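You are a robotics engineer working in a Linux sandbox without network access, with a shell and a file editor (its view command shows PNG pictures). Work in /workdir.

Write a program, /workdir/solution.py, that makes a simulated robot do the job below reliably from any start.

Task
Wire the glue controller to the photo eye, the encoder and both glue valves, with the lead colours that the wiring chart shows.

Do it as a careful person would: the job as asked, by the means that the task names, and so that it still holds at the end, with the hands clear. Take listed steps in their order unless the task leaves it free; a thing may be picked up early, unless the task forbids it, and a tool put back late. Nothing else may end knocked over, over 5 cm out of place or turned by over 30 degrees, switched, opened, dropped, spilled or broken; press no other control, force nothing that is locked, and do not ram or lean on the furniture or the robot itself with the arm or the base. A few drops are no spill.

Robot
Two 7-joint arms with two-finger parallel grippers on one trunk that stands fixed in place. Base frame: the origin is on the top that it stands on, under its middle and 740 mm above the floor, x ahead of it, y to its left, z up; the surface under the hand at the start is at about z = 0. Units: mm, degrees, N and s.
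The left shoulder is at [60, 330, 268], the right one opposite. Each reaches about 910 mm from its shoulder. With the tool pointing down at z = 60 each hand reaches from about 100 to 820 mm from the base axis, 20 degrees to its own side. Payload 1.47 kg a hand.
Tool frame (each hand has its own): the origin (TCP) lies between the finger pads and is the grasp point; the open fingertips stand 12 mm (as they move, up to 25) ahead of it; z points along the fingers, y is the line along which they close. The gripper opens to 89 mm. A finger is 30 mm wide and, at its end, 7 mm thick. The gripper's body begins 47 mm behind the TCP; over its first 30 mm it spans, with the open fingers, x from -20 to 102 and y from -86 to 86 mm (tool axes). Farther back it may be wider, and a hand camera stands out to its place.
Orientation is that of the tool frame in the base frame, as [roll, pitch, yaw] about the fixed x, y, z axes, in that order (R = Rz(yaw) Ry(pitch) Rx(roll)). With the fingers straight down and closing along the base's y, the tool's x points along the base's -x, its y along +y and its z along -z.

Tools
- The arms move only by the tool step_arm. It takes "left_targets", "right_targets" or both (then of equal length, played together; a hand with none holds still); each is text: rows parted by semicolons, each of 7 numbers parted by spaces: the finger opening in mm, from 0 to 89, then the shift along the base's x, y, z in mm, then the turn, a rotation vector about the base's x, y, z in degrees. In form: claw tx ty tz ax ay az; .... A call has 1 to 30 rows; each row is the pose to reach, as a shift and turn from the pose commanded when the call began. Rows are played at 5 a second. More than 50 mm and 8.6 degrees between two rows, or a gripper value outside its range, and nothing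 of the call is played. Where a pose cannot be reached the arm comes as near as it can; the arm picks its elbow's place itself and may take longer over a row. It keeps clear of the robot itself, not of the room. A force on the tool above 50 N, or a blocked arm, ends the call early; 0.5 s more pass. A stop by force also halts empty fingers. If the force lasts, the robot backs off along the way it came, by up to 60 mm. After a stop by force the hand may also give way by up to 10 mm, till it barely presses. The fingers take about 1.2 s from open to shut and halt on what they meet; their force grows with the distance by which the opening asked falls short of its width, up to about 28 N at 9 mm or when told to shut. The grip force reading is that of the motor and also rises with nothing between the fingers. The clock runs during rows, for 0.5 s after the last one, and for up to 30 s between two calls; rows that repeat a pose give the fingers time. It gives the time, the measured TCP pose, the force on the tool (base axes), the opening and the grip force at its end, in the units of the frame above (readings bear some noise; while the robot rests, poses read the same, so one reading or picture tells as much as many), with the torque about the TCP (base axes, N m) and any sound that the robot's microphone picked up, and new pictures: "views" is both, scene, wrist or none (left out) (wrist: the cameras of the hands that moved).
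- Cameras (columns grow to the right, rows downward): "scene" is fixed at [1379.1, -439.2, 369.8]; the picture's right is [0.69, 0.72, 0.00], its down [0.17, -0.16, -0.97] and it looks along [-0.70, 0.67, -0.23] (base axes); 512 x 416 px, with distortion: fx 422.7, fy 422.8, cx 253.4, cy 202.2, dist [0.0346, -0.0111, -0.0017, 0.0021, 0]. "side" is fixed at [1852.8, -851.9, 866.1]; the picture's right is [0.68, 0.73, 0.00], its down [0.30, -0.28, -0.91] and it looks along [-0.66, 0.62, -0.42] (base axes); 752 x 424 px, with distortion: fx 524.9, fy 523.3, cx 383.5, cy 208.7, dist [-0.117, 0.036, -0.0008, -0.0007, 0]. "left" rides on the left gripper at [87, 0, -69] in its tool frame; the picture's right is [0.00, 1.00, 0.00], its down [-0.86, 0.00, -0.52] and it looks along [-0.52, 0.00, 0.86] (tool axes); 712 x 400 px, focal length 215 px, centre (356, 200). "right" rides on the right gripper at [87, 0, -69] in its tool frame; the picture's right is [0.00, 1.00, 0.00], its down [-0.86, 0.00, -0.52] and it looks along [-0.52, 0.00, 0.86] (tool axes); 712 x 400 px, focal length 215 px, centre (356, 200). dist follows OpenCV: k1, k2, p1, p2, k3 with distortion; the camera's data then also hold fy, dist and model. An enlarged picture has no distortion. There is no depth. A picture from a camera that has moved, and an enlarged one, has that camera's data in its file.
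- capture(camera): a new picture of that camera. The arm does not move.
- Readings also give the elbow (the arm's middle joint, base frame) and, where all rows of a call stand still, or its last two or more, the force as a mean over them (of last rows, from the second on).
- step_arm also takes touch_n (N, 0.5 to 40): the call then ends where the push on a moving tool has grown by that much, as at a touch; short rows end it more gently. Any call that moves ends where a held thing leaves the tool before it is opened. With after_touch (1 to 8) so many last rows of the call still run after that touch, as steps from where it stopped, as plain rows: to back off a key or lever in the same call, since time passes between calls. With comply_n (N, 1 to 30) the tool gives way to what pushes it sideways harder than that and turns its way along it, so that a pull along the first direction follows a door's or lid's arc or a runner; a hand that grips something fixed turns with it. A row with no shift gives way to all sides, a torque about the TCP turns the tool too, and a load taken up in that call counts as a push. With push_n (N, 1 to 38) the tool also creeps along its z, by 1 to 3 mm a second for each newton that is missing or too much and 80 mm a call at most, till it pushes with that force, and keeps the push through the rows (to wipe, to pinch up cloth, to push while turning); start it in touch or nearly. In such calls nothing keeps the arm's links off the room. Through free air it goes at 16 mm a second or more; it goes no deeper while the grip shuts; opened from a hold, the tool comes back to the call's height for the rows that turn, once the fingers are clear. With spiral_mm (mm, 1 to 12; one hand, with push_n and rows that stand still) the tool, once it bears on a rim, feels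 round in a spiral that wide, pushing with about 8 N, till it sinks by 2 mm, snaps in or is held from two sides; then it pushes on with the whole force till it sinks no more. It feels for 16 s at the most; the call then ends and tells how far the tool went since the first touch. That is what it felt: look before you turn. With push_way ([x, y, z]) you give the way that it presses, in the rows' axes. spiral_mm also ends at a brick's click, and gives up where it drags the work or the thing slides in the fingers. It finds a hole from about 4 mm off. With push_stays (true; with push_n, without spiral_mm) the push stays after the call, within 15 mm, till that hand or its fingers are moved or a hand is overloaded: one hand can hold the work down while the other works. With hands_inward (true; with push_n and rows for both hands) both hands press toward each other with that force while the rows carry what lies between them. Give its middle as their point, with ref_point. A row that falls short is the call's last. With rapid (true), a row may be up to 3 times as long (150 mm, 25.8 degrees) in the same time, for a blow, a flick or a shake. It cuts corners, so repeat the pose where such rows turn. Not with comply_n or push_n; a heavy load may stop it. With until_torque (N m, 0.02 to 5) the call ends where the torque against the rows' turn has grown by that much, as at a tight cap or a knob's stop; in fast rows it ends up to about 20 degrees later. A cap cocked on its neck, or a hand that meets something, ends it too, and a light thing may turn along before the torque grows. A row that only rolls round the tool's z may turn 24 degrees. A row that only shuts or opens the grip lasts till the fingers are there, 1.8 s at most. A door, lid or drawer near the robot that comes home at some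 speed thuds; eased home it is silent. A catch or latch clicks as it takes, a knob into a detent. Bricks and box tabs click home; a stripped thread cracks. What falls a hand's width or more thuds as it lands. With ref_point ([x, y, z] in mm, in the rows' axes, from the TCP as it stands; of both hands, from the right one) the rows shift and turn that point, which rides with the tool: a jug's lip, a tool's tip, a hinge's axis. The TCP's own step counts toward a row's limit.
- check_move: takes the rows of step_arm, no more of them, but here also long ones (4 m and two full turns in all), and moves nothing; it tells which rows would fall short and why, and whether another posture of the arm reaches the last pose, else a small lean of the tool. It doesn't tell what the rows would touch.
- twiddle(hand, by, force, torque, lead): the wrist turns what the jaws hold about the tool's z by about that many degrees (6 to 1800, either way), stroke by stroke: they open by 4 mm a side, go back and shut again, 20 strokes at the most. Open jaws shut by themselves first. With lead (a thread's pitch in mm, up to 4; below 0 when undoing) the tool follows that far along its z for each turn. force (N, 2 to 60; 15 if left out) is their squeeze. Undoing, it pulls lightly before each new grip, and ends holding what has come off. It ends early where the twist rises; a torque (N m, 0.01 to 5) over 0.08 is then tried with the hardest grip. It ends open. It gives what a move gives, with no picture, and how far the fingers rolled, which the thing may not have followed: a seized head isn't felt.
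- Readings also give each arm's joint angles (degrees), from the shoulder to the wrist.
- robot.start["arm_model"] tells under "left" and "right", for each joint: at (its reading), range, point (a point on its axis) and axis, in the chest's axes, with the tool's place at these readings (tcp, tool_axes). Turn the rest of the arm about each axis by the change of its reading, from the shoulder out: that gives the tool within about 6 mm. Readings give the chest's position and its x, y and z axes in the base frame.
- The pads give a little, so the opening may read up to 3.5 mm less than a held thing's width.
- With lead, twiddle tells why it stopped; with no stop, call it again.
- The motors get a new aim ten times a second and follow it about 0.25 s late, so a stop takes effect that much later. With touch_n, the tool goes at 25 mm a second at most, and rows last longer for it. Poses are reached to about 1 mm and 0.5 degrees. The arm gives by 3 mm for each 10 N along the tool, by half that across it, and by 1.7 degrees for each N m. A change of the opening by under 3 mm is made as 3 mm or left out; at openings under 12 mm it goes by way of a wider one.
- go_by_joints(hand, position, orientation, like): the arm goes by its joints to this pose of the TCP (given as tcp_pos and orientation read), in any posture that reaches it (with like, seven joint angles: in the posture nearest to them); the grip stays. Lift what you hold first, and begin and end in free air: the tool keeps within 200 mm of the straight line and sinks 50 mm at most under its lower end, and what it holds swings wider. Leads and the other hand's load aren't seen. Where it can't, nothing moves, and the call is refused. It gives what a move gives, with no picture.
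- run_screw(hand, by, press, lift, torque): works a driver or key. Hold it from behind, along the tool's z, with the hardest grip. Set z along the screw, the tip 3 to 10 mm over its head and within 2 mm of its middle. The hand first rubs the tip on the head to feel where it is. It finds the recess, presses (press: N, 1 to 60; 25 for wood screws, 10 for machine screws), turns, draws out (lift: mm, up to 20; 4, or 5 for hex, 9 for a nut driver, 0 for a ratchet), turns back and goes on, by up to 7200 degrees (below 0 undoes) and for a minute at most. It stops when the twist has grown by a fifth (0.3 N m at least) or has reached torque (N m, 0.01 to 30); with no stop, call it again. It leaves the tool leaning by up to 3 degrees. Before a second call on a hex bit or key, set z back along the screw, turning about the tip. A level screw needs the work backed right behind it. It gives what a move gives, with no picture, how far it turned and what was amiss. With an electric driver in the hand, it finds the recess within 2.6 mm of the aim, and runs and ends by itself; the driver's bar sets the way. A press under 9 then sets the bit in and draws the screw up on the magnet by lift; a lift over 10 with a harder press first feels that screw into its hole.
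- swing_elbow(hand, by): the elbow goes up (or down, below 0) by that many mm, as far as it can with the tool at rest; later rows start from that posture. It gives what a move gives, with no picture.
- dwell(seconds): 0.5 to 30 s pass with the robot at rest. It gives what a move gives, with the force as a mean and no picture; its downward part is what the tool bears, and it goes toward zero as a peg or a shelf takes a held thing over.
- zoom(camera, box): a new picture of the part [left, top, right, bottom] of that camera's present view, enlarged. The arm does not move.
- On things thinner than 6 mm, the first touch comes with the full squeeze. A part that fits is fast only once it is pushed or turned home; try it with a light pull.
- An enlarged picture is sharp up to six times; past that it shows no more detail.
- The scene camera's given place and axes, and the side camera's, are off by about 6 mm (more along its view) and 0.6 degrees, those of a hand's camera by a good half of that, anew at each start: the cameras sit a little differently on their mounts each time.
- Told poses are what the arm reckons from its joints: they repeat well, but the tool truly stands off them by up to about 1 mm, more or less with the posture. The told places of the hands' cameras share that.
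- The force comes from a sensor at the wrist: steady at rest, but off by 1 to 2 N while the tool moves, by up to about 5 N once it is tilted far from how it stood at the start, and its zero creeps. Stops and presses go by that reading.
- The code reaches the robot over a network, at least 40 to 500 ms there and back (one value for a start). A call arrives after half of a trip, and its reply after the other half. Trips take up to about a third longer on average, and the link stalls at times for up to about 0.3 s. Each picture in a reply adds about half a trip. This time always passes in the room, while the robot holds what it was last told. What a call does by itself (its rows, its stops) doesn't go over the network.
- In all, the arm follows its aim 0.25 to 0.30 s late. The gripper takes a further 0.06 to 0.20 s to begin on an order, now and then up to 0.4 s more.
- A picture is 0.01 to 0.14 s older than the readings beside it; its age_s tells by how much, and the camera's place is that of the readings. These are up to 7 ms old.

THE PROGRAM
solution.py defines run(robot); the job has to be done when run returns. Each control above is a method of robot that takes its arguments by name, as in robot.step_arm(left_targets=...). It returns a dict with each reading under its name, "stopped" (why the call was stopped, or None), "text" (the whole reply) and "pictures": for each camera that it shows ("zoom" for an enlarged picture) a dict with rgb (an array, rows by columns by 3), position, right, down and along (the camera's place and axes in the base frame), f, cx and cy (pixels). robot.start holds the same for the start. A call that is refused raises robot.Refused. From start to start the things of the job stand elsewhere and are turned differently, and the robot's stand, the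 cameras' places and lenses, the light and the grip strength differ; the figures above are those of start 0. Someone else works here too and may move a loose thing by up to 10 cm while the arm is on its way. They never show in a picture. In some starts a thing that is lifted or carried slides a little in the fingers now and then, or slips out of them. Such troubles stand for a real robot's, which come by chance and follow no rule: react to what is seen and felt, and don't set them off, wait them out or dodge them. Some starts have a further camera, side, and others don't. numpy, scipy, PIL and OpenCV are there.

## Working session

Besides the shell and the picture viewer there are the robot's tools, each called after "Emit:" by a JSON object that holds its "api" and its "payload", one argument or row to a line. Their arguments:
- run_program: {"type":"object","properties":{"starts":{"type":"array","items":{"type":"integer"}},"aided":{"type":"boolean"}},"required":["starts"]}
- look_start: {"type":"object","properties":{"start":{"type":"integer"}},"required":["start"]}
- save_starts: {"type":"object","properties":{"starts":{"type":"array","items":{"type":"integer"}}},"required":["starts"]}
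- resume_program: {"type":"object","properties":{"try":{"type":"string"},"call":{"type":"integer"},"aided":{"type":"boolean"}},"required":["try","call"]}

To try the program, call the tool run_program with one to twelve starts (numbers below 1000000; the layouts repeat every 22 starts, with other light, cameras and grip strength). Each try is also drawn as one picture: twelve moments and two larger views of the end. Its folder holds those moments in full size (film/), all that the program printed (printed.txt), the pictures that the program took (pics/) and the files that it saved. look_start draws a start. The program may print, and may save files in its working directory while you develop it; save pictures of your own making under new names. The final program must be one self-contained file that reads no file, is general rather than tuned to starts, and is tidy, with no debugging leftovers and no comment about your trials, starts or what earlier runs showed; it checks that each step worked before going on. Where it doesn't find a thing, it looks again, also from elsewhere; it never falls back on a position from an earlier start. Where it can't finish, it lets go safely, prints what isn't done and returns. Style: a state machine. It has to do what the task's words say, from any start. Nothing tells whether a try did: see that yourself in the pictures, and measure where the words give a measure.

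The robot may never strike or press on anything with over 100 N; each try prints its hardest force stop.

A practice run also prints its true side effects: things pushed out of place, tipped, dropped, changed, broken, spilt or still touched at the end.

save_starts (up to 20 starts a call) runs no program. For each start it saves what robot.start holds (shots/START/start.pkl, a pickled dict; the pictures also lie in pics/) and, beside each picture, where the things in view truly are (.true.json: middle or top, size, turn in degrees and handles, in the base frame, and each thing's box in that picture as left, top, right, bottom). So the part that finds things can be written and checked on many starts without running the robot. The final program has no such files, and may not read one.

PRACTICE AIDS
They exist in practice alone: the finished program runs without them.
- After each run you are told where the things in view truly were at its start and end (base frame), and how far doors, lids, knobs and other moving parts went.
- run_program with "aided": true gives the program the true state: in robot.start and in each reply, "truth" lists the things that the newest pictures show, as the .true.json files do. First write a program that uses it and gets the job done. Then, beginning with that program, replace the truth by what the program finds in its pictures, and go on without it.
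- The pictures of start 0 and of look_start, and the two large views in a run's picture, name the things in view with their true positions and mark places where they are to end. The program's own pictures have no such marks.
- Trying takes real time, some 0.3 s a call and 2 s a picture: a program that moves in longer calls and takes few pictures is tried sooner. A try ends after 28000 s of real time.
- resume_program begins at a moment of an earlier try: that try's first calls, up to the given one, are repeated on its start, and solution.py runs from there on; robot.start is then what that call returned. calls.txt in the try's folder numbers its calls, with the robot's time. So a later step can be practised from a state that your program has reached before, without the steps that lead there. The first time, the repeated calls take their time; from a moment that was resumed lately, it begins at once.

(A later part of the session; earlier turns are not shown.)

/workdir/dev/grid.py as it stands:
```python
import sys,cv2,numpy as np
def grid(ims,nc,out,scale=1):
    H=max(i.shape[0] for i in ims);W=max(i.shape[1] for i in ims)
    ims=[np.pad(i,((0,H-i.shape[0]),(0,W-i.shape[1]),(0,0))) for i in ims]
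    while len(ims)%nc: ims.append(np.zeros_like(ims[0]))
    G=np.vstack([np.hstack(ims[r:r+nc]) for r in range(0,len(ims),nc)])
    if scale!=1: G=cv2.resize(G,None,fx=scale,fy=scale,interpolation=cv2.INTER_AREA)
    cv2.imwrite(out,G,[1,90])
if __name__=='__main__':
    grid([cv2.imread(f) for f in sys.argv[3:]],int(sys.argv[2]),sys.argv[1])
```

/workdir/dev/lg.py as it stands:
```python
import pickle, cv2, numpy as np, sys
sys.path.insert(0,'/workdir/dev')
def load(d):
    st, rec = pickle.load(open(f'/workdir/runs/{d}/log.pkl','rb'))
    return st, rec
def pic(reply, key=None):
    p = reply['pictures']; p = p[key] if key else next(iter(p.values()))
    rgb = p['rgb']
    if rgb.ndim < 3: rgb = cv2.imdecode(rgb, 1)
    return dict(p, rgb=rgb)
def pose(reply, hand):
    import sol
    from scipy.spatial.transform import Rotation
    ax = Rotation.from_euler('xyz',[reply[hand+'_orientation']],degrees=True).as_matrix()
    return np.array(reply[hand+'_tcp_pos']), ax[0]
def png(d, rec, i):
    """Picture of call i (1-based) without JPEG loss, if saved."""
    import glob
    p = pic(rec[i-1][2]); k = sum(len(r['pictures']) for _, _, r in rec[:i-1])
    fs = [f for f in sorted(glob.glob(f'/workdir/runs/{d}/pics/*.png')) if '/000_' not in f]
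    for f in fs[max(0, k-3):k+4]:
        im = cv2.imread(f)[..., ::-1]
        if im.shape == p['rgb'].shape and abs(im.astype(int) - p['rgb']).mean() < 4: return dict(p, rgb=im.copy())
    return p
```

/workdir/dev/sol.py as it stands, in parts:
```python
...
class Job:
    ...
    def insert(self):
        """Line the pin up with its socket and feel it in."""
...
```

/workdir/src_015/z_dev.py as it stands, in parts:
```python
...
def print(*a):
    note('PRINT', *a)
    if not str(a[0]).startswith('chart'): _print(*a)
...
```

```bash
cd /workdir; sed -n 291,560p src/e_job.py; cat src/z_dev.py; cat dev/build.sh
```

```text
        if draw and usable(self.cell, hand, clear[None], grip.width)[0]:
            self.move_held([moved(pose, 3 * UP), clear, backed(clear, HOVER)], 20)
        else:
            self.move_held([backed(pose, HOVER)], 25)

    def holds(self):
        return -2.5 < self.rig.width(self.task.hand) - self.held.width < 1.2

    def check_hold(self):
        if not self.holds():
            self.held = None
            raise Trouble(f'the fingers do not hold the lead as they should ({self.rig.width(self.task.hand):.1f} mm)')

    def move_held(self, way, pace):
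        """Move what the fingers hold; across the bench, where it may snag, it is never pulled hard."""
        guard = {'touch_n': 15} if np.isnan(self.task.roll) else {}
        self.rig.go({self.task.hand: way}, pace, **guard)
        self.check_hold()

    def held_plug(self):
        """The place and direction of the plug in the fingers."""
        pose, own = self.rig.pose(self.task.hand), grip_pose(self.held, np.zeros(3), 0)
        turn = tool_axes(pose)[0] @ tool_axes(own)[0].T
        return pose[:3] - turn @ own[:3], turn[:, 0]

    def carry(self, goal, *then):
        self.move_held(self.rig.route(self.task.hand, goal, held_outline(self.held)) + list(then), 32)

    def put_down(self, pose):
        rig, hand = self.rig, self.task.hand
        self.carry(backed(pose, HOVER), backed(pose, 15))
        rig.feel(hand, pose, 5)
        rig.set_fingers(hand, self.held.width + PLAY)
        self.held = None
        rig.go({hand: [backed(pose, HOVER)]})

    def tethered(self, places, length):
        """Which places are farther than this from a socket that holds the lead's other plug."""
        return np.any([np.linalg.norm(places - self.cell.sockets[name], axis=1) > length if name in self.cell.filled
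                       else np.zeros(len(places), bool) for name, own in self.colour_of.items() if own == self.colour], 0)

    def lay(self):
        """Put the plug down where it lies free and can be taken straight to its socket."""
        cell, (_, hand, plug, _, socket, _) = self.cell, self.task
        places, room = good_places(cell, self.views[:2], self.loose, socket)
        at = places * [1, 1, 0] + (BARREL_R + 0.5) * UP
        shift = at - plug.at
        # A plug that is pushed back against its cord tends to spring away again.
        cost = (np.linalg.norm(shift, axis=1) + 0.7 * abs(wrap(places[:, 2] - plug.heading)) - 7 * room
                + np.maximum(0, -shift @ level(plug.heading))
                + sum(2 * np.maximum(0, 90 - np.linalg.norm(at - place, axis=1)) for place in self.laid))
        order = np.argsort(cost)
        order = order[~self.tethered(at[order], 0.75 * CORD_LENGTH)][:600]
        poses = np.zeros((0, 6))
        if len(order):
            poses = np.stack([grip_poses([self.held._replace(roll=roll)], at[order], places[order, 2])
                              for roll in (0, self.held.roll / 2)], 1).reshape(-1, 6)
            poses = poses[usable(cell, hand, poses, self.held.width + PLAY)]
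        if not len(poses):
            raise Trouble('there is no free place for the plug')
        self.put_down(poses[0])
        note('  laid', poses[0].round())
        self.laid.append(moved(poses[0], FINGER_TIP * tool_axes(poses[0])[0, :, 2])[:3])
        self.setbacks[self.colour] += 0.5
        self.missed.pop()
        return self.look_over

    def tow(self, end, length):
        """Take the cord, and drag the plug that trails this far behind into the open."""
        rig, cell, (_, hand, cord, grip, _, _) = self.rig, self.cell, self.task
        rig.opening[hand] = grip.width + PLAY
        view = self.hover(hand, grip_pose(grip, cord.at, cord.heading))
        spots = cord_spots([view], self.colour, cord.at - 12, cord.at + 12)
        if not len(spots):
            self.missed.append(self.task)
            raise Trouble('the cord is no longer where it was')
        gaps = np.linalg.norm(spots[:, :2] - cord.at[:2], axis=1)
        x, y, _ = spots[gaps < gaps.min() + 5].mean(0)
        turn = (spots[gaps.argmin(), 2] - cord.heading + 90) % 180 - 90
        cord = cord._replace(at=np.array([x, y, CORD_R]), heading=cord.heading + turn)
        self.task = self.task._replace(plug=cord)

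        low, high = cell.bench
        goals = lattice(np.arange(cell.face + 70, high[0] - 50, 20), np.arange(low[1] + 50, high[1] - 50, 20), [12])
        trail = end - goals
        distance = np.linalg.norm(trail, axis=1)
        plug_x = goals[:, 0] + trail[:, 0] * np.minimum(1, length / distance)
        cost = (abs(plug_x - cell.face - 100) + np.maximum(0, length - distance)
                + 0.15 * np.linalg.norm(goals - cord.at, axis=1))
        forward = np.sign(level(cord.heading) @ (end - cord.at))
        poses = grip_poses([grip], goals, bearing(forward * trail))
        good = usable(cell, hand, poses, grip.width + PLAY) & ~self.tethered(goals, max(250, CORD_LENGTH - length - 60))
        if not good.any():
            self.missed.append(self.task)
            raise Trouble('there is nowhere to drag the cord')
        note('tow', hand, cord.at.round(), round(cord.heading), round(length), poses[good][cost[good].argmin()].round())
        self.take()
        self.put_down(poses[good][cost[good].argmin()])
        self.setbacks[self.colour] += 1
        return self.look_over

    def at_socket(self, grip, out, up=0):
        """The tool's pose with a plug that stands this far out from its seat."""
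        seat = seat_of(self.cell.sockets[self.task.socket])
        return grip_pose(grip._replace(roll=self.task.roll), seat + [out, 0, up], 180.0)

    def way_to_go(self):
        """How far the plug in the fingers stands out from its seat."""
        return self.held_plug()[0][0] - seat_of(self.cell.sockets[self.task.socket])[0]

    def see_held(self):
        """Measure how the plug sits in the fingers; returns the view and the shift, or None if it is not seen."""
        view = self.rig.look(self.task.hand, FINGER_BOX)
        shift = shift_in_hand(view, self.colour, *self.held_plug())
        note('  in hand', shift)
        if shift is not None:
            self.held = slipped(self.held, *shift)
        return view, shift

    def line_up(self):
        """Look at plug and socket, and correct the aim till the pin points at the hole."""
        rig, cell, (_, hand, _, grip, name, _) = self.rig, self.cell, self.task
        for _ in range(3):
            view, shift = self.see_held()
            if shift is None:
                raise Trouble('the plug cannot be seen in the fingers')
            if cord_across(PIN_TOP, view, self.colour, *self.held_plug()):
                raise Trouble('a cord has caught on the pin')
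            place, match = find_socket(view, cell.sockets[name], 7)
            note('  socket', (place - cell.sockets[name]).round(1)[:2], round(match, 2))
            aside = place[1] - cell.sockets[name][1] if match > 0.55 else 0
            cell.sockets[name][1] += aside
            way = [self.at_socket(self.held, out) for out in (STAND_OFF, 5)]
            if (abs(self.held.along - grip.along) > 10 or abs(self.held.pitch - grip.pitch) > 14
                    or self.held.pitch < -10 or cell.margin(hand, way).min() < -3):
                raise Trouble('the plug has slipped in the fingers')
            if abs(aside) < 2.5 and abs(shift[1]) < 5:
                return
            rig.go({hand: way[:1]})

    def insert(self):
        """Line the pin up with its socket and feel it in."""
        rig, hand = self.rig, self.task.hand
        self.carry(self.at_socket(self.held, STAND_OFF, 40), self.at_socket(self.held, STAND_OFF))
        for _ in range(3):
            self.line_up()
            rig.go({hand: [self.at_socket(self.held, PIN_LENGTH + 8)]})
            self.doubtful = self.task.socket
            rig.feel(hand, self.at_socket(self.held, PIN_LENGTH - 12), 7, pace=4)
            note('  felt', round(self.way_to_go(), 1), rig.force(hand))
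            if self.way_to_go() > PIN_LENGTH - 5:
                rig.search(hand)
                if self.holds():
                    self.see_held()
                note('  spiral', round(self.way_to_go(), 1), rig.force(hand), rig.width(hand), (rig.pose(hand) - self.at_socket(self.held, self.way_to_go())).round(1))
            if self.way_to_go() <= PIN_LENGTH - 5 or not self.holds():
                return self.push_home
            self.move_held([moved(rig.aim[hand], (12, 0, 0)), self.at_socket(self.held, STAND_OFF)], 10)
        raise Trouble('the pin did not find the socket')

    def push_home(self):
        """Push the plug in till it snaps; with a weak grip only so far that it stays in the socket."""
        rig, (_, hand, _, grip, name, _) = self.rig, self.task
        if not grip.firm and self.holds() and self.way_to_go() > HALF_IN:
            rig.feel(hand, moved(rig.pose(hand), (HALF_IN - self.way_to_go(), 0, 0)), 14, pace=4)
            note('  half in', round(self.way_to_go(), 1), rig.force(hand), rig.width(hand))
        for rows in (9, 6):
            if grip.firm and self.doubtful and self.holds() and rig.push(hand, 34, rows):
                self.doubtful = None
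                self.cell.filled.add(name)
                self.unchecked.append(name)
        note('  pushed', not self.doubtful, round(self.way_to_go(), 1), rig.force(hand), rig.width(hand), (rig.pose(hand) - self.at_socket(self.held, self.way_to_go())).round(1))
        self.laid = []
        self.leave_socket()
        if self.doubtful:
            return self.inspect
        self.missed.pop()
        return self.look_over

    def leave_socket(self):
        rig, hand, self.held = self.rig, self.task.hand, None
        rig.ease(hand)
        rig.set_fingers(hand, 2 * BARREL_R + PLAY)
        clear = backed(moved(rig.aim[hand], (10, 0, 0)), 28)
        rig.go({hand: [moved(rig.aim[hand], (9, 0, 1)), clear, moved(clear, (8, 0, 47))]})

    def inspect(self):
        """Look closely at a socket: a plug that may not be home is pressed, a lost one fetched again."""
        cell, name, doubtful = self.cell, self.doubtful or self.unchecked.pop(), bool(self.doubtful)
        self.colour, self.doubtful = self.colour_of[name], None
        pose = grip_pose(BOOT_GRIP, seat_of(cell.sockets[name]) + [HALF_IN, 0, 0], 180.0)
        hand = max(HANDS, key=lambda hand: cell.margin(hand, pose)[0])
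        self.task = Task(0, hand, None, BOOT_GRIP, name, 0)
        self.rig.opening[hand] = 2 * BARREL_R + PLAY
        for out, up in ((-8, 2), (15, -13), (-25, 15)):
            view = self.hover(hand, self.at_socket(BOOT_GRIP, out, up))
            proud = standing_out(view, self.colour, cell.sockets[name])
            empty = find_socket(view, cell.sockets[name], 3)[1] > 0.7
            note('inspect', name, proud, round(find_socket(view, cell.sockets[name], 3)[1], 2))
            if proud is not None or empty:
                break
        if empty:
            cell.filled.discard(name)
            raise Trouble(f'there is no plug in {name}')
        cell.filled.add(name)
        if doubtful or (proud is not None and proud > 6.5):
            if self.setbacks[self.colour] <= MOST_SETBACKS:
                return partial(self.press_home, HALF_IN + 5 if proud is None else proud)
            cell.filled.remove(name)
        return self.inspect if self.unchecked and not self.leads_left() else self.look_over

    def press_home(self, proud):
        """Shut the fingers round the boot of a plug that stands out, and push on the barrel's shoulder."""
        rig, hand, name = self.rig, self.task.hand, self.task.socket
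        self.unchecked.append(name)
        self.setbacks[self.colour] += 0.5
        pose = self.at_socket(BOOT_GRIP, proud)
        rig.go({hand: [moved(pose, 45 * UP), moved(pose, 22 * UP)]})
        rig.feel(hand, pose, 8)
        rig.set_fingers(hand, 0)
        note('  on boot', rig.width(hand), (rig.pose(hand) - pose).round(1)[:3])
        if rig.width(hand) < 1:
            self.cell.filled.remove(name)
            self.unchecked.pop()
            raise Trouble(f'there is no plug in {name}')
        rig.push(hand, 38, 11)
        note('  press', 'snap' in rig.reading['text'], rig.force(hand), rig.width(hand), (rig.pose(hand) - pose).round(1))
        self.leave_socket()
        return self.inspect

    def let_go(self):
        """After a setback: put back what the hand holds, open it and draw it up."""
        rig, task = self.rig, self.task
        if task:
            hand = task.hand
            if self.held and rig.width(hand) > self.held.width - 2.5:
                pose = grip_pose(self.held, task.plug.at + 0.5 * UP, task.plug.heading)
                try:
                    self.put_down(pose)
                except Trouble:
                    rig.feel(hand, moved(rig.aim[hand], -UP * (rig.aim[hand][2] - pose[2])), 5)
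            self.held = self.task = None
            if rig.opening[hand] == 0:
                rig.set_fingers(hand, max(rig.width(hand), BARREL_R) + PLAY)
            if rig.aim[hand][2] < HOVER:
                rig.go({hand: [backed(rig.aim[hand], HOVER - 20)]}, pace=25)
        return self.inspect if self.doubtful else self.look_over

    def finish(self):
        if self.cell.chart:
            self.rig.travel(PARK)


def alike(a, b):
    return a.width == b.width and a.flip == b.flip and abs(a.pitch - b.pitch) < 12 and abs(a.roll - b.roll) < 6


def run(robot):
    Job(robot).run()


# ---- development only
import pickle, time, traceback
_notes = open('notes.txt', 'w')
_rec = []
def note(*a):
    with np.printoptions(suppress=True, precision=1):
        _notes.write(f'[{len(_rec)}] ' + ' '.join(str(x) for x in a).replace('np.float64', '') + '\n'); _notes.flush()
_print = print
def print(*a):
    note('PRINT', *a)
    if not str(a[0]).startswith('chart'): _print(*a)
def _slim(r):
    r = dict(r)
    r['pictures'] = {k: dict(p, rgb=cv2.imencode('.jpg', p['rgb'], [1, 96])[1]) for k, p in r.get('pictures', {}).items()}
    return r
class _Spy:
    def __init__(s, robot):
        s._r = robot; s.start = robot.start; s.Refused = robot.Refused
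    def __getattr__(s, name):
        def call(**kw):
            r = getattr(s._r, name)(**kw)
            _rec.append((name, kw, _slim(r)))
            if r.get('stopped') and 'touch_n' not in kw: note('STOPPED', r['stopped'])
            return r
        return call
_run = run
def run(robot):
    t0 = time.time()
    try:
        _run(_Spy(robot))
    except Exception:
        note(traceback.format_exc()); raise
    finally:
        note('real', round(time.time() - t0))
        pickle.dump((_slim(robot.start), _rec), open('log.pkl', 'wb'))
#!/bin/sh
# build.sh: development build; build.sh final: the program alone
cd /workdir
cat src/a_head.py src/b_see.py src/c_plan.py src/d_move.py src/e_job.py > dev/sol.py
if [ "$1" = final ]; then sed '/^ *note(/d' dev/sol.py | sed -e :a -e '/^\n*$/{$d;N;ba' -e '}' > solution.py
else cat dev/sol.py src/z_dev.py > solution.py; fi
echo "def note(*a): print(*a)" >> dev/sol.py
python3 -c "import sys; sys.path.insert(0,'dev'); import sol"
```

```bash
cd /workdir; ls runs | tail -30; cat runs/018_start41/notes.txt | cut -c1-200 | tail -40; cat dev/calls.py; cat dev/t_show.py
```

```text
013_start0
014_start0
014_start12
014_start3
014_start4
015_start0
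015_start1
015_start12
015_start13
015_start15
015_start16
015_start20
015_start4
015_start6
015_start7
016_start1
017_start1
018_start24
018_start25
018_start27
018_start31
018_start32
018_start33
018_start36
018_start39
018_start40
018_start41
018_start43
018_start52
019_start41
[211] loose 2 b(808,89,68|1.8) b(754,93,74|1.7)
[213] pick left blue [752.6  92.9   7. ] 72 GLUE 2 0.0 (4, -4, False, 14.0) 0.8
[217]   down False -0.5 [ 1.1 -0.6 -0.4]
[218]   closed [ 1.1 -0.4  0. ] 13.5 [0.4 0.8 0.3] 
[221]   in hand [-1.1  6.2]
[221]   socket [0.  0.9] 0.71
[223]   in hand [-0.7  0. ]
[223]   socket [ 0.  -0.2] 0.86
[225]   felt 21.1 [ 2.7 -1.3 -0.2]
[226]   pushed True 0.9 [33.  -1.9 -4. ] 13.5 [-0.8 -0.  -1.6 -0.1  2.  -0.8]
[230] STOPPED stopped in row 2 (left hand): the force on the tool passed its limit at 50 N (the readings are from after the stop); the commanded pose is now the measured one
[230] PRINT Setback: a move was stopped: stopped in row 2 (left hand): the force on the tool passed its limit at 50 N (the readings are from after the stop); the commanded pose is now the measured one
[235] loose 2 b(825,88,105|1.8)
[237] pick left blue [824.9  89.1   7. ] 104 VALVE B nan (-17, -16, False, 14.0) 6.6
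[242]   down False -0.5 [ 0.3 -0.3  2.2]
[243]   closed [1.7 0.3 1.4] 13.9 [-0.5  0.1 -0.6] 
[249]   laid [ 722.  192.   32. -121.   -2.  -19.]
[252] loose 2 b(734,208,98|1.8)
[254] pick left blue [733.6 207.7   7. ] 96 VALVE B 12.0 (4, 0, False, 14.0) 0.7
[260]   down False 0.6 [ 1.3 -1.1  0.5]
[261]   closed [ 1.  -0.9  1.1] 13.9 [-0.2 -0.4  0.4] DRAW
[264]   in hand [-2.1 -1.2]
[264]   socket [1.9 1.2] 0.86
[266]   felt 31.1 [ 1.2 -1.4 -0.4]
[267] STOPPED stopped in row 4 (left hand): it sank and bears again, or is held from two sides; the commanded pose is now the measured one
[268]   in hand [0.5 2.2]
[268]   spiral 15.6 [ 1.2 -1.   0. ] 13.5 [ 0.2 -1.9 -0.3 -1.5 -0.6  0.4]
[269]   pushed True 0.1 [28.7 -3.5 -0.6] 13.5 [-1.4 -0.8  0.4 -0.1  4.2 -0. ]
[274] loose 0
[276] inspect VALVE B 2.800000000000111 0.27
[279] inspect TRIGGER 3.2000000000001094 0.18
[281] inspect ENCODER 1.600000000000115 0.27
[283] inspect GLUE 1 2.800000000000111 0.22
[285] inspect PHOTO EYE 2.800000000000111 0.26
[287] inspect SPEED 2.800000000000111 0.37
[289] inspect GLUE 2 4.000000000000107 0.27
[291] inspect VALVE A 2.4000000000001123 0.19
[291] loose 0
[292] PRINT All four leads are plugged in.
[292] real 1923
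from lg import *
st,rec=load(sys.argv[1]); h=sys.argv[2]
for i in range(int(sys.argv[3])-1,int(sys.argv[4])):
    n,kw,r=rec[i]
    if n=='step_arm':
        t=kw.get(h+'_targets','').split('; ')
        print(i+1,len(t),t[-1],{k:v for k,v in kw.items() if 'targets' not in k and k!='push_way'} or '',r['t'],r[h+'_tcp_pos'],r[h+'_orientation'],r[h+'_ft_force'],r[h+'_grip_width'],(r['stopped'] or '')[30:70],[l for l in r['text'].split('\n') if 'heard' in l] or '')
from lg import *
from grid import grid
d=sys.argv[1]; st,rec=load(d); ims=[]
for i in map(int,sys.argv[4:]):
    while not rec[i-1][2]['pictures']: i-=1
    im=pic(rec[i-1][2])['rgb'][...,::-1].copy(); cv2.putText(im,str(i),(5,25),0,0.9,(255,0,255),2); ims.append(im)
grid(ims,int(sys.argv[2]),'/workdir/view/show.png',float(sys.argv[3]))
```

```bash
cd /workdir; python3 dev/calls.py 018_start41 left 220 234; ls runs/019_start41; cat runs/019_start41/printed.txt; cat solution.py | head -60
```

```text
220 17 0.00 -104.54 97.11 -41.30 -2.74 3.77 107.95  398.7 [637.1, 176.1, 65.2] [-180.0, 4.1, -0.1] [1.5, -0.8, -0.1] 13.5  
222 1 0.00 -3.34 0.90 0.98 -0.00 -6.25 0.00  400.4 [632.7, 177.8, 66.1] [180.0, -2.0, -0.2] [1.2, -0.8, -0.1] 13.5  
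224 1 0.00 -8.70 -0.20 0.00 0.00 0.00 -0.00  401.9 [625.0, 176.9, 66.5] [179.9, -2.0, -0.2] [1.0, -1.1, -0.1] 13.5  
225 6 0.00 -20.00 0.00 0.00 -0.00 0.00 0.00 {'touch_n': 7} 404.3 [607.4, 176.5, 66.3] [-179.9, -2.2, 0.0] [2.7, -1.3, -0.2] 13.5 the force on the tool changed by as much 
226 9 0.00 0.00 0.00 0.00 0.00 0.00 0.00 {'push_n': 34, 'comply_n': 1} 406.9 [586.4, 176.8, 64.4] [179.2, -4.3, -0.1] [33.0, -1.9, -4.0] 13.5  ['heard: snap']
227 2 0.00 4.95 -0.28 -0.80 0.00 0.00 0.00  408.2 [586.1, 176.8, 64.3] [179.1, -3.9, -0.1] [18.2, -0.4, 1.7] 13.5  
228 2 0.00 2.73 -0.06 0.34 0.00 0.00 0.00  409.5 [586.4, 176.7, 64.2] [179.2, -4.2, -0.1] [19.5, -1.6, -1.0] 13.5  
229 1 26.00 0.00 0.00 0.00 0.00 0.00 0.00  412.2 [586.3, 176.7, 64.2] [179.4, -4.2, -0.1] [1.3, -0.6, 0.0] 25.7  
230 4 26.00 15.95 0.39 74.92 -0.00 0.00 0.00  413.4 [586.3, 176.4, 61.7] [179.4, -4.1, -0.1] [1.8, -0.8, 0.1] 25.7 the force on the tool passed its limit a 
231 3 26.00 -4.29 0.64 59.84 -0.00 0.00 0.00  414.9 [581.4, 177.8, 121.5] [179.4, -4.2, -0.1] [1.5, -0.5, 0.0] 25.7  
232 10 20.00 54.56 222.75 128.46 0.57 -17.90 0.24  418.6 [637.0, 399.8, 250.5] [-180.0, -22.2, 0.2] [1.4, -0.3, -0.5] 19.5  
233 1   420.4 [637.0, 399.8, 250.5] [-180.0, -22.2, 0.2] [1.5, -0.5, -0.7] 19.5  
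calls.txt
film
film.png
pics
printed.txt
solution.py
[586.5, 176.4, 64.1] [179.4, -4.2, -0.1] [1.3, -0.6, 0.0] [0.1, 0.17, 0.0] 
[586.6, 176.3, 63.8] [179.4, -4.3, -0.1] [8.1, 0.6, 7.2] [0.24, 0.64, -0.08] 
[586.5, 175.6, 62.2] [179.3, -4.1, -0.1] [4.3, 1.0, 6.8] [0.11, 0.48, -0.06] 
[589.0, 175.4, 59.1] [179.3, -4.1, 0.0] [4.4, -0.5, 3.1] [0.04, 0.42, 0.06] 
[588.4, 175.6, 60.0] [179.5, -3.9, 0.1] [5.5, -0.6, -1.5] [0.14, 0.39, 0.07] 
[587.6, 174.9, 65.1] [179.4, -4.1, -0.1] [1.4, -0.6, 0.0] [0.09, 0.2, 0.0] 
[587.9, 175.0, 70.9] [179.4, -4.2, -0.1] [1.4, -0.5, 0.1] [0.07, 0.21, 0.0] 
[587.2, 175.1, 77.5] [179.4, -4.2, -0.1] [1.3, -0.5, 0.1] [0.06, 0.19, -0.01] 
[587.6, 174.9, 85.8] [179.4, -4.2, -0.1] [1.1, -0.6, 0.0] [0.09, 0.16, 0.0] 
def run(robot):
    h='left'
    def show(r): print(r[h+'_tcp_pos'], r[h+'_orientation'], r[h+'_ft_force'], r[h+'_moment'], (r['stopped'] or '')[30:70])
    show(robot.start)
    robot.zoom(camera='scene', box=[150,180,350,340])
    for d in ('2 0 0','3 0 0.5','4 0 0.5','0 0 4','0 0 4','0 0 5','0 0 7','0 0 8'):
        show(robot.step_arm(left_targets='26 '+d+' 0 0 0'))
```

```bash
cd /workdir; python3 dev/calls.py 018_start41 left 269 273; python3 - <<'E'
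import sys; sys.path.insert(0,'dev')
from lg import *
st,rec=load('018_start41')
for i in range(224,232):
    r=rec[i][2]; print(i+1, r['left_joint angles'], r['left_elbow'], r['left_moment'])
print(rec[225][2]['text'])
print(rec[227][2]['text'])
E
```

```text
269 9 0.00 0.00 0.00 0.00 0.00 0.00 0.00 {'push_n': 34, 'comply_n': 1} 499.9 [586.2, -61.7, 64.4] [168.0, -1.3, -0.3] [28.7, -3.5, -0.6] 13.5  ['heard: snap']
270 2 0.00 4.30 -0.52 -0.12 0.00 0.00 0.00  501.1 [586.2, -61.8, 64.1] [167.9, -1.0, -0.5] [21.6, -0.3, 2.4] 13.5  
271 2 0.00 3.24 -0.05 0.48 0.00 0.00 0.00  502.4 [586.7, -62.2, 63.6] [168.1, -0.6, -0.8] [15.1, 2.2, 3.6] 13.5  
272 1 26.00 0.00 0.00 0.00 0.00 0.00 0.00  504.3 [586.7, -62.1, 63.5] [168.2, -0.6, -0.8] [1.3, -1.3, 0.3] 25.7  
273 4 26.00 17.79 5.78 74.40 0.00 0.00 0.00  505.9 [592.1, -62.3, 130.5] [168.3, 1.1, -1.5] [1.2, -1.1, 0.1] 25.7  
225 [18.4, 28.9, -2.8, 106.4, 1.0, 42.7, 15.2] [239.0, 273.0, 499.2] [0.14, 0.2, 0.02]
226 [18.8, 24.8, -2.6, 114.2, 1.1, 36.6, 15.6] [222.1, 276.8, 512.0] [-1.11, 0.87, -0.83]
227 [18.6, 24.9, -2.4, 113.9, 1.3, 37.2, 15.4] [223.1, 277.2, 512.0] [0.07, -0.34, -0.03]
228 [18.8, 24.9, -2.5, 114.1, 1.1, 36.8, 15.5] [222.3, 277.0, 511.9] [0.0, 0.34, -0.06]
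229 [18.9, 24.9, -2.6, 114.0, 0.8, 36.9, 15.8] [222.3, 277.0, 511.9] [0.1, 0.17, 0.0]
230 [18.9, 25.2, -2.6, 114.0, 0.8, 36.7, 15.8] [223.9, 276.0, 510.9] [0.12, 0.19, 0.03]
231 [19.0, 18.2, -2.7, 113.2, 0.3, 44.5, 16.1] [193.9, 286.1, 530.0] [0.08, 0.24, 0.01]
232 [2.9, 6.0, -10.9, 113.9, 6.5, 38.3, -11.8] [143.0, 336.0, 553.9] [0.04, 0.18, 0.02]
t: 406.9
left_tcp_pos: [586.4, 176.8, 64.4]
left_orientation: [179.2, -4.3, -0.1]
left_ft_force: [33.0, -1.9, -4.0]
left_mean force: [20.92, -1.89, -2.09]
left_moment: [-1.11, 0.87, -0.83]
left_grip_width: 13.5
left_gripper_force: 27.6
left_joint angles: [18.8, 24.8, -2.6, 114.2, 1.1, 36.6, 15.6]
left_elbow: [222.1, 276.8, 512.0]
right_tcp_pos: [479.6, -520.5, 260.2]
right_orientation: [-180.0, 0.2, -0.1]
right_ft_force: [0.0, 0.4, 0.1]
right_mean force: [0.01, 0.45, 0.19]
right_moment: [-0.07, -0.02, -0.01]
right_grip_width: 20.8
right_gripper_force: 0.0
right_joint angles: [-9.3, -2.8, -14.8, 114.6, -0.9, 68.2, -23.6]
right_elbow: [93.9, -349.1, 563.0]
left joints allow a turn about the tool's z of: [230.0, -200.0]
chest position: [-0.2, -0.2, 267.9]
chest axes: [[1.0, 0.0, -0.0001], [0.0, 1.0, 0.0], [0.0001, 0.0, 1.0]]
heard: snap
t: 409.5
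left_tcp_pos: [586.4, 176.7, 64.2]
left_orientation: [179.2, -4.2, -0.1]
left_ft_force: [19.5, -1.6, -1.0]
left_moment: [0.0, 0.34, -0.06]
left_grip_width: 13.5
left_gripper_force: 28.1
left_joint angles: [18.8, 24.9, -2.5, 114.1, 1.1, 36.8, 15.5]
left_elbow: [222.3, 277.0, 511.9]
right_tcp_pos: [479.6, -520.5, 260.3]
right_orientation: [-180.0, 0.2, -0.1]
right_ft_force: [0.0, 0.4, 0.0]
right_moment: [-0.08, -0.03, -0.01]
right_grip_width: 20.8
right_gripper_force: 0.1
right_joint angles: [-9.3, -2.8, -14.8, 114.6, -0.9, 68.2, -23.6]
right_elbow: [93.9, -349.1, 563.0]
left joints allow a turn about the tool's z of: [230.0, -200.0]
chest position: [-0.2, -0.2, 267.9]
chest axes: [[1.0, 0.0, 0.0001], [0.0, 1.0, 0.0], [-0.0001, 0.0, 1.0]]
```

```bash
cd /workdir; python3 - <<'E'
import sys,glob; sys.path.insert(0,'dev')
from lg import *
import numpy as np
np.set_printoptions(suppress=True,precision=1)
for d in ['018_start25','018_start31','018_start41']:
    st,rec=load(d)
    for i,(n,kw,r) in enumerate(rec):
        if n=='step_arm' and kw.get('push_n',0)>30 and 'push_n' not in rec[i+1][1]:
            h='left' if 'left_targets' in kw else 'right'
            j=i+1; tot=np.zeros(3); out=[]
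            while True:
                t=np.array(rec[j][1][h+'_targets'].split('; ')[-1].split(),float); tot+=t[1:4]
                out.append(round(rec[j][2][h+'_ft_force'][0]))
                if t[3]>30: break
                j+=1
            print(d,i+1,h,r[h+'_ft_force'],out,'offset',np.array(rec[j][2][h+'_tcp_pos'])-np.array(r[h+'_tcp_pos'])-tot, 'pushed from', round(rec[i-1][2][h+'_tcp_pos'][0]-r[h+'_tcp_pos'][0],1))
E
```

```text
018_start25 30 left [27.8, -0.3, -0.6] [18, 13, 0, 0] offset [-16.5  -2.2  -9. ] pushed from 22.9
018_start25 51 left [30.0, -4.8, -3.1] [19, 15, 0, 0] offset [-21.2  -6.7  -7.3] pushed from 24.1
018_start25 91 left [17.8, 0.5, 4.0] [14, 10, 0, 0] offset [-11.9  -0.7 -10.9] pushed from 22.4Traceback (most recent call last):
  File "<stdin>", line 16, in <module>
KeyError: 'left_tcp_pos'
```

```bash
cd /workdir; cat > dev/t_off.py <<'E'
import sys,glob; sys.path.insert(0,'dev')
from lg import *
import numpy as np
np.set_printoptions(suppress=True,precision=1)
for d in sys.argv[1:]:
    st,rec=load(d)
    for i,(n,kw,r) in enumerate(rec):
        if n=='step_arm' and kw.get('push_n',0)>30 and 'push_n' not in rec[i+1][1]:
            h='left' if 'left_targets' in kw else 'right'
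            j=i+1; tot=np.zeros(3); out=[]
            while True:
                t=np.array(rec[j][1][h+'_targets'].split('; ')[-1].split(),float); tot+=t[1:4]
                out.append(round(rec[j][2][h+'_ft_force'][0]))
                if t[3]>30: break
                j+=1
            print(d,i+1,h,r[h+'_ft_force'],out,'offset',np.array(rec[j][2][h+'_tcp_pos'])-np.array(r[h+'_tcp_pos'])-tot, np.array(rec[j][2][h+'_orientation'])[1]-r[h+'_orientation'][1])
E
python3 dev/t_off.py 018_start25 018_start31 | cut -c1-130; python3 dev/calls.py 018_start25 left 28 35
```

```text
018_start25 30 left [27.8, -0.3, -0.6] [18, 13, 0, 0] offset [-16.5  -2.2  -9. ] 2.3
018_start25 51 left [30.0, -4.8, -3.1] [19, 15, 0, 0] offset [-21.2  -6.7  -7.3] 2.1
018_start25 91 left [17.8, 0.5, 4.0] [14, 10, 0, 0] offset [-11.9  -0.7 -10.9] 1.6
018_start25 114 left [28.3, 0.3, 0.7] [18, 13, 0, 0] offset [-16.7   3.3 -10.9] 2.1
018_start25 135 left [29.1, 0.8, -1.6] [17, 12, 0, 0] offset [-15.9   0.9  -8.9] 2.4
018_start25 158 left [19.5, 0.7, 2.6] [15, 11, 0, 0] offset [-13.5  -3.3  -8.4] 1.5
018_start25 182 left [29.3, -0.4, -0.8] [19, 15, 0, 0] offset [-16.9  -1.7 -10.7] 2.8
018_start25 220 left [30.0, -4.1, -3.9] [19, 14, 0, 0] offset [-18.1  -3.1  -7.4] 2.5
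018_start31 31 right [28.0, 0.7, -0.5] [19, 13, 0, 0] offset [-15.2   2.7  -8.8] 2.5999999999999996
018_start31 52 left [27.8, -0.4, -0.8] [18, 14, 0, 0] offset [-16.4  -1.6  -9.2] 2.2
018_start31 73 left [28.0, 0.3, -1.6] [19, 14, -1, -1] offset [-15.9  -0.6  -9.2] 2.8
018_start31 94 left [26.4, 0.2, 0.5] [17, 12, 0, -1] offset [-15.6   2.3  -8.5] 2.2
018_start31 115 left [27.7, -0.6, 0.3] [19, 15, 0, 0] offset [-16.6   0.9  -9.8] 2.5999999999999996
018_start31 137 left [26.6, -0.9, -0.9] [20, 14, 0, 0] offset [-16.   -2.5  -7.6] 2.4
018_start31 161 right [24.6, 1.0, 0.4] [18, 15, 0, 0] offset [-15.8   4.   -8.4] 2.0999999999999996
018_start31 199 left [26.4, -0.4, 0.6] [19, 14, 0, 0] offset [-16.6  -0.4 -10.2] 2.3
28 1 0.00 -10.51 -2.10 0.23 -0.00 -1.50 0.00  38.8 [626.9, 172.7, 64.6] [-179.9, 2.5, -0.2] [0.2, 0.2, -0.3] 14.0  
29 6 0.00 -20.00 0.00 0.00 0.00 0.00 0.00 {'touch_n': 7} 40.6 [608.2, 172.6, 65.5] [-180.0, 2.3, -0.1] [3.5, -0.5, 0.5] 14.0  
30 9 0.00 0.00 0.00 0.00 0.00 0.00 0.00 {'push_n': 34, 'comply_n': 1} 43.0 [585.3, 172.7, 65.3] [179.6, -1.7, 0.2] [27.8, -0.3, -0.6] 14.0  ['heard: snap']
31 2 0.00 4.17 -0.04 -0.12 0.00 0.00 0.00  44.1 [585.4, 172.6, 65.0] [179.7, -1.3, 0.1] [18.2, 0.8, 3.5] 14.0  
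32 2 0.00 2.73 0.12 0.70 0.00 0.00 0.00  45.1 [585.6, 172.7, 64.6] [179.8, -0.8, 0.1] [13.3, 1.3, 4.5] 14.0  
33 1 26.00 0.00 0.00 0.00 0.00 0.00 0.00  46.8 [585.6, 172.7, 64.5] [179.8, -0.8, 0.0] [0.0, 0.3, -0.2] 25.5  
34 4 26.00 17.61 0.10 75.00 -0.00 0.00 0.00  48.2 [593.3, 170.7, 131.9] [179.8, 0.6, 0.0] [0.1, 0.3, -0.3] 25.5  
35 1 26.00 9.91 2.10 7.70 0.00 -1.40 0.10  49.0 [603.7, 172.1, 139.0] [-179.8, -0.4, 0.1] [0.1, 0.1, 0.1] 25.5  
```

```bash
cd /workdir; cat > solution.py <<'E'
def run(robot):
    h='left'
    def show(r): print(r['t'], r[h+'_tcp_pos'], r[h+'_orientation'], r[h+'_ft_force'], r[h+'_moment'], r[h+'_grip_width'], (r['stopped'] or '')[30:170])
    show(robot.start)
    show(robot.step_arm(left_targets='; '.join(f'0 {2*k} 0 {k} 0 0 0' for k in range(1,7)), touch_n=5))
    show(robot.step_arm(left_targets='0 0 0 0 0 0 0; 0 0 0 0 0 0 0'))
    show(robot.step_arm(left_targets='26 0 0 0 0 0 0'))
    show(robot.step_arm(left_targets='26 5 0 0 0 0 0'))
    show(robot.step_arm(left_targets='26 5 0 0 0 0 0'))
    show(robot.step_arm(left_targets='26 0 0 30 0 0 0'))
E
```

```text
(no output)
```

Emit:
{"api": "resume_program", "payload": {
  "try": "018_start25",
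  "call": 30
}}

```text
start 25: the program ran to its end; ended at 50 s after 6 calls; force stops 0; side effects: none; picture: runs/020_start25/film.png
truly, at the start (base frame, mm): yellow lead middle [753.0, 0.0, 4.0]; yellow plug middle [636.0, 142.0, 7.0], turned -151.0 degrees; yellow plug middle [682.0, 174.0, 7.0], turned 29.0 degrees; green lead middle [597.0, 467.0, 43.0]; green plug middle [604.0, 305.0, 7.0], turned 11.0 degrees; green plug middle [659.0, 320.0, 7.0], turned -165.0 degrees; red lead middle [688.0, 564.0, 3.0]; red plug middle [755.0, 390.0, 7.0], turned -148.0 degrees; red plug middle [803.0, 418.0, 7.0], turned -145.0 degrees; blue lead middle [775.0, 23.0, 4.0]; blue plug middle [789.0, 203.0, 7.0], turned -7.0 degrees; blue plug middle [843.0, 201.0, 7.0], turned -18.0 degrees; wiring chart middle [312.0, -5.0, 133.0], turned 91.0 degrees
truly, at the end (base frame, mm): yellow lead middle [727.0, 50.0, 10.0]; yellow plug middle [569.0, 173.0, 45.0], turned 80.0 degrees; yellow plug middle [677.0, 181.0, 7.0], turned 41.0 degrees; green lead middle [597.0, 467.0, 43.0]; green plug middle [604.0, 305.0, 7.0], turned 11.0 degrees; green plug middle [659.0, 320.0, 7.0], turned -165.0 degrees; red lead middle [688.0, 564.0, 3.0]; red plug middle [755.0, 390.0, 7.0], turned -148.0 degrees; red plug middle [803.0, 418.0, 7.0], turned -145.0 degrees; blue lead middle [774.0, 25.0, 4.0]; blue plug middle [790.0, 205.0, 7.0], turned -10.0 degrees; blue plug middle [843.0, 202.0, 7.0], turned 169.0 degrees; wiring chart middle [312.0, -5.0, 133.0], turned 91.0 degrees
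43.0 [585.1, 172.7, 65.4] [179.6, -1.7, 0.2] [27.8, -0.3, -0.6] [-0.02, -0.39, -0.05] 14.0 
44.9 [585.8, 172.6, 64.5] [179.9, -0.4, 0.0] [8.4, 1.3, 0.3] [0.01, -0.34, -0.03] 14.0 
45.9 [585.8, 172.6, 64.5] [179.9, -0.4, 0.0] [8.4, 1.4, 0.3] [-0.01, -0.33, -0.04] 14.0 
47.6 [585.7, 172.6, 64.5] [179.9, -0.4, 0.0] [0.0, 0.3, 0.0] [-0.04, 0.0, 0.01] 25.5 
48.4 [586.9, 169.9, 62.6] [179.9, 0.5, 0.0] [0.0, 0.3, -0.1] [-0.04, -0.01, 0.01] 25.5 
49.2 [591.2, 170.4, 61.7] [179.9, 0.6, 0.0] [0.0, 0.0, 0.2] [0.0, 0.01, 0.01] 25.5 
50.1 [590.9, 169.9, 91.1] [179.9, 0.6, 0.0] [-0.4, 0.0, -0.2] [-0.01, -0.04, -0.01] 25.5
```

```bash
cd /workdir; cat > solution.py <<'E'
def run(robot):
    h='left'
    def show(r): print(r['t'], r[h+'_tcp_pos'], r[h+'_orientation'], r[h+'_ft_force'], r[h+'_moment'], r[h+'_grip_width'], (r['stopped'] or '')[30:170])
    show(robot.start)
    show(robot.step_arm(left_targets='; '.join(f'0 0 0 0 0 0 0' for k in range(5)), comply_n=1))
    show(robot.step_arm(left_targets='0 0 0 0 0 0 0; 0 0 0 0 0 0 0'))
    show(robot.step_arm(left_targets='26 0 0 0 0 0 0'))
    show(robot.step_arm(left_targets='26 0 0 0 0 0 0; 26 0 0 0 0 0 0'))
    show(robot.step_arm(left_targets='26 5 0 0 0 0 0'))
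    show(robot.step_arm(left_targets='26 5 0 0 0 0 0'))
    show(robot.step_arm(left_targets='26 0 0 30 0 0 0'))
E
```

```text
(no output)
```

Emit:
{"api": "resume_program", "payload": {
  "try": "018_start25",
  "call": 30
}}

```text
start 25: the program ran to its end; ended at 51 s after 7 calls; force stops 0; side effects: none; picture: runs/021_start25/film.png
truly, at the start (base frame, mm): yellow lead middle [753.0, 0.0, 4.0]; yellow plug middle [636.0, 142.0, 7.0], turned -151.0 degrees; yellow plug middle [682.0, 174.0, 7.0], turned 29.0 degrees; green lead middle [597.0, 467.0, 43.0]; green plug middle [604.0, 305.0, 7.0], turned 11.0 degrees; green plug middle [659.0, 320.0, 7.0], turned -165.0 degrees; red lead middle [688.0, 564.0, 3.0]; red plug middle [755.0, 390.0, 7.0], turned -148.0 degrees; red plug middle [803.0, 418.0, 7.0], turned -145.0 degrees; blue lead middle [775.0, 23.0, 4.0]; blue plug middle [789.0, 203.0, 7.0], turned -7.0 degrees; blue plug middle [843.0, 201.0, 7.0], turned -18.0 degrees; wiring chart middle [312.0, -5.0, 133.0], turned 91.0 degrees
truly, at the end (base frame, mm): yellow lead middle [727.0, 50.0, 11.0]; yellow plug middle [569.0, 173.0, 45.0], turned 92.0 degrees; yellow plug middle [677.0, 181.0, 7.0], turned 41.0 degrees; green lead middle [597.0, 467.0, 43.0]; green plug middle [604.0, 305.0, 7.0], turned 11.0 degrees; green plug middle [659.0, 320.0, 7.0], turned -165.0 degrees; red lead middle [688.0, 564.0, 3.0]; red plug middle [755.0, 390.0, 7.0], turned -148.0 degrees; red plug middle [803.0, 418.0, 7.0], turned -145.0 degrees; blue lead middle [774.0, 25.0, 4.0]; blue plug middle [790.0, 205.0, 7.0], turned -10.0 degrees; blue plug middle [843.0, 202.0, 7.0], turned 169.0 degrees; wiring chart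 middle [312.0, -5.0, 133.0], turned 91.0 degrees
43.0 [585.1, 172.7, 65.4] [179.6, -1.7, 0.2] [27.8, -0.3, -0.6] [-0.02, -0.39, -0.05] 14.0 
44.7 [585.1, 172.7, 65.3] [179.6, -1.7, 0.2] [27.8, -0.3, -0.6] [-0.05, -0.41, -0.07] 14.0 
45.7 [585.0, 172.7, 65.3] [179.6, -1.7, 0.2] [27.8, -0.2, -0.7] [-0.05, -0.4, -0.07] 14.0 
47.4 [585.0, 172.7, 65.2] [179.6, -1.7, 0.2] [0.2, 0.2, -0.2] [-0.01, 0.04, 0.01] 25.5 
48.4 [585.1, 172.7, 65.3] [179.6, -1.7, 0.2] [0.1, 0.2, -0.1] [-0.02, 0.02, 0.01] 25.5 
49.2 [580.6, 172.4, 63.5] [179.9, 0.4, -0.1] [9.1, 2.5, 6.8] [0.14, 0.24, -0.06] 25.5 
50.1 [580.6, 172.5, 63.4] [-180.0, 0.4, -0.1] [-4.6, 4.9, 13.9] [0.23, 0.02, 0.01] 25.5 
50.9 [580.5, 169.9, 86.2] [179.9, 0.7, -0.1] [5.6, 0.0, -2.8] [-0.05, 0.06, -0.08] 25.5
```

```bash
cd /workdir; cat > solution.py <<'E'
def run(robot):
    h='left'
    def show(r): print(r['t'], r[h+'_tcp_pos'], r[h+'_orientation'], r[h+'_ft_force'], r[h+'_moment'], r[h+'_grip_width'], (r['stopped'] or '')[30:170])
    show(robot.start)
    show(robot.step_arm(left_targets='; '.join(f'0 {-1.5*k} 0 0 0 0 0' for k in range(1,5)), touch_n=1))
    show(robot.step_arm(left_targets='0 0 0 0 0 0 0; 0 0 0 0 0 0 0'))
    show(robot.step_arm(left_targets='26 0 0 0 0 0 0'))
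    show(robot.step_arm(left_targets='26 5 0 0 0 0 0'))
    show(robot.step_arm(left_targets='26 5 0 0 0 0 0'))
    show(robot.step_arm(left_targets='26 0 0 30 0 0 0'))
E
```

```text
(no output)
```

Emit:
{"api": "resume_program", "payload": {
  "try": "018_start25",
  "call": 30
}}

```text
start 25: the program ran to its end; ended at 49 s after 6 calls; force stops 0; side effects: none; picture: runs/022_start25/film.png
truly, at the start (base frame, mm): yellow lead middle [753.0, 0.0, 4.0]; yellow plug middle [636.0, 142.0, 7.0], turned -151.0 degrees; yellow plug middle [682.0, 174.0, 7.0], turned 29.0 degrees; green lead middle [597.0, 467.0, 43.0]; green plug middle [604.0, 305.0, 7.0], turned 11.0 degrees; green plug middle [659.0, 320.0, 7.0], turned -165.0 degrees; red lead middle [688.0, 564.0, 3.0]; red plug middle [755.0, 390.0, 7.0], turned -148.0 degrees; red plug middle [803.0, 418.0, 7.0], turned -145.0 degrees; blue lead middle [775.0, 23.0, 4.0]; blue plug middle [789.0, 203.0, 7.0], turned -7.0 degrees; blue plug middle [843.0, 201.0, 7.0], turned -18.0 degrees; wiring chart middle [312.0, -5.0, 133.0], turned 91.0 degrees
truly, at the end (base frame, mm): yellow lead middle [727.0, 50.0, 11.0]; yellow plug middle [569.0, 173.0, 45.0], turned 90.0 degrees; yellow plug middle [677.0, 181.0, 7.0], turned 41.0 degrees; green lead middle [597.0, 467.0, 43.0]; green plug middle [604.0, 305.0, 7.0], turned 11.0 degrees; green plug middle [659.0, 320.0, 7.0], turned -165.0 degrees; red lead middle [688.0, 564.0, 3.0]; red plug middle [755.0, 390.0, 7.0], turned -148.0 degrees; red plug middle [803.0, 418.0, 7.0], turned -145.0 degrees; blue lead middle [774.0, 25.0, 4.0]; blue plug middle [790.0, 205.0, 7.0], turned -10.0 degrees; blue plug middle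 [843.0, 202.0, 7.0], turned 169.0 degrees; wiring chart middle [312.0, -5.0, 133.0], turned 91.0 degrees
43.0 [585.1, 172.7, 65.4] [179.6, -1.7, 0.2] [27.8, -0.3, -0.6] [-0.02, -0.39, -0.05] 14.0 
44.1 [584.6, 172.7, 65.1] [179.6, -1.7, 0.2] [0.2, -0.5, -0.1] [-0.03, 0.05, 0.0] 14.0 the force on the tool changed by as much as was asked; the commanded pose now lies on the row's line, as far along as the tool got
45.1 [584.6, 172.7, 65.1] [179.6, -1.7, 0.2] [-1.2, -0.1, -0.3] [-0.02, 0.06, 0.0] 14.0 
46.3 [585.1, 172.9, 65.4] [179.6, -1.7, 0.2] [0.2, 0.2, 0.0] [-0.03, 0.03, 0.01] 25.5 
47.2 [590.3, 172.7, 65.0] [179.6, -1.6, 0.2] [0.0, 0.1, -0.1] [-0.01, -0.01, -0.01] 25.5 
48.0 [595.7, 172.8, 65.6] [179.6, -1.7, 0.2] [0.1, 0.2, -0.3] [-0.01, 0.01, 0.0] 25.5 
48.8 [594.6, 172.6, 95.0] [179.6, -1.7, 0.2] [0.0, 0.3, -0.3] [-0.05, 0.0, 0.01] 25.5
```

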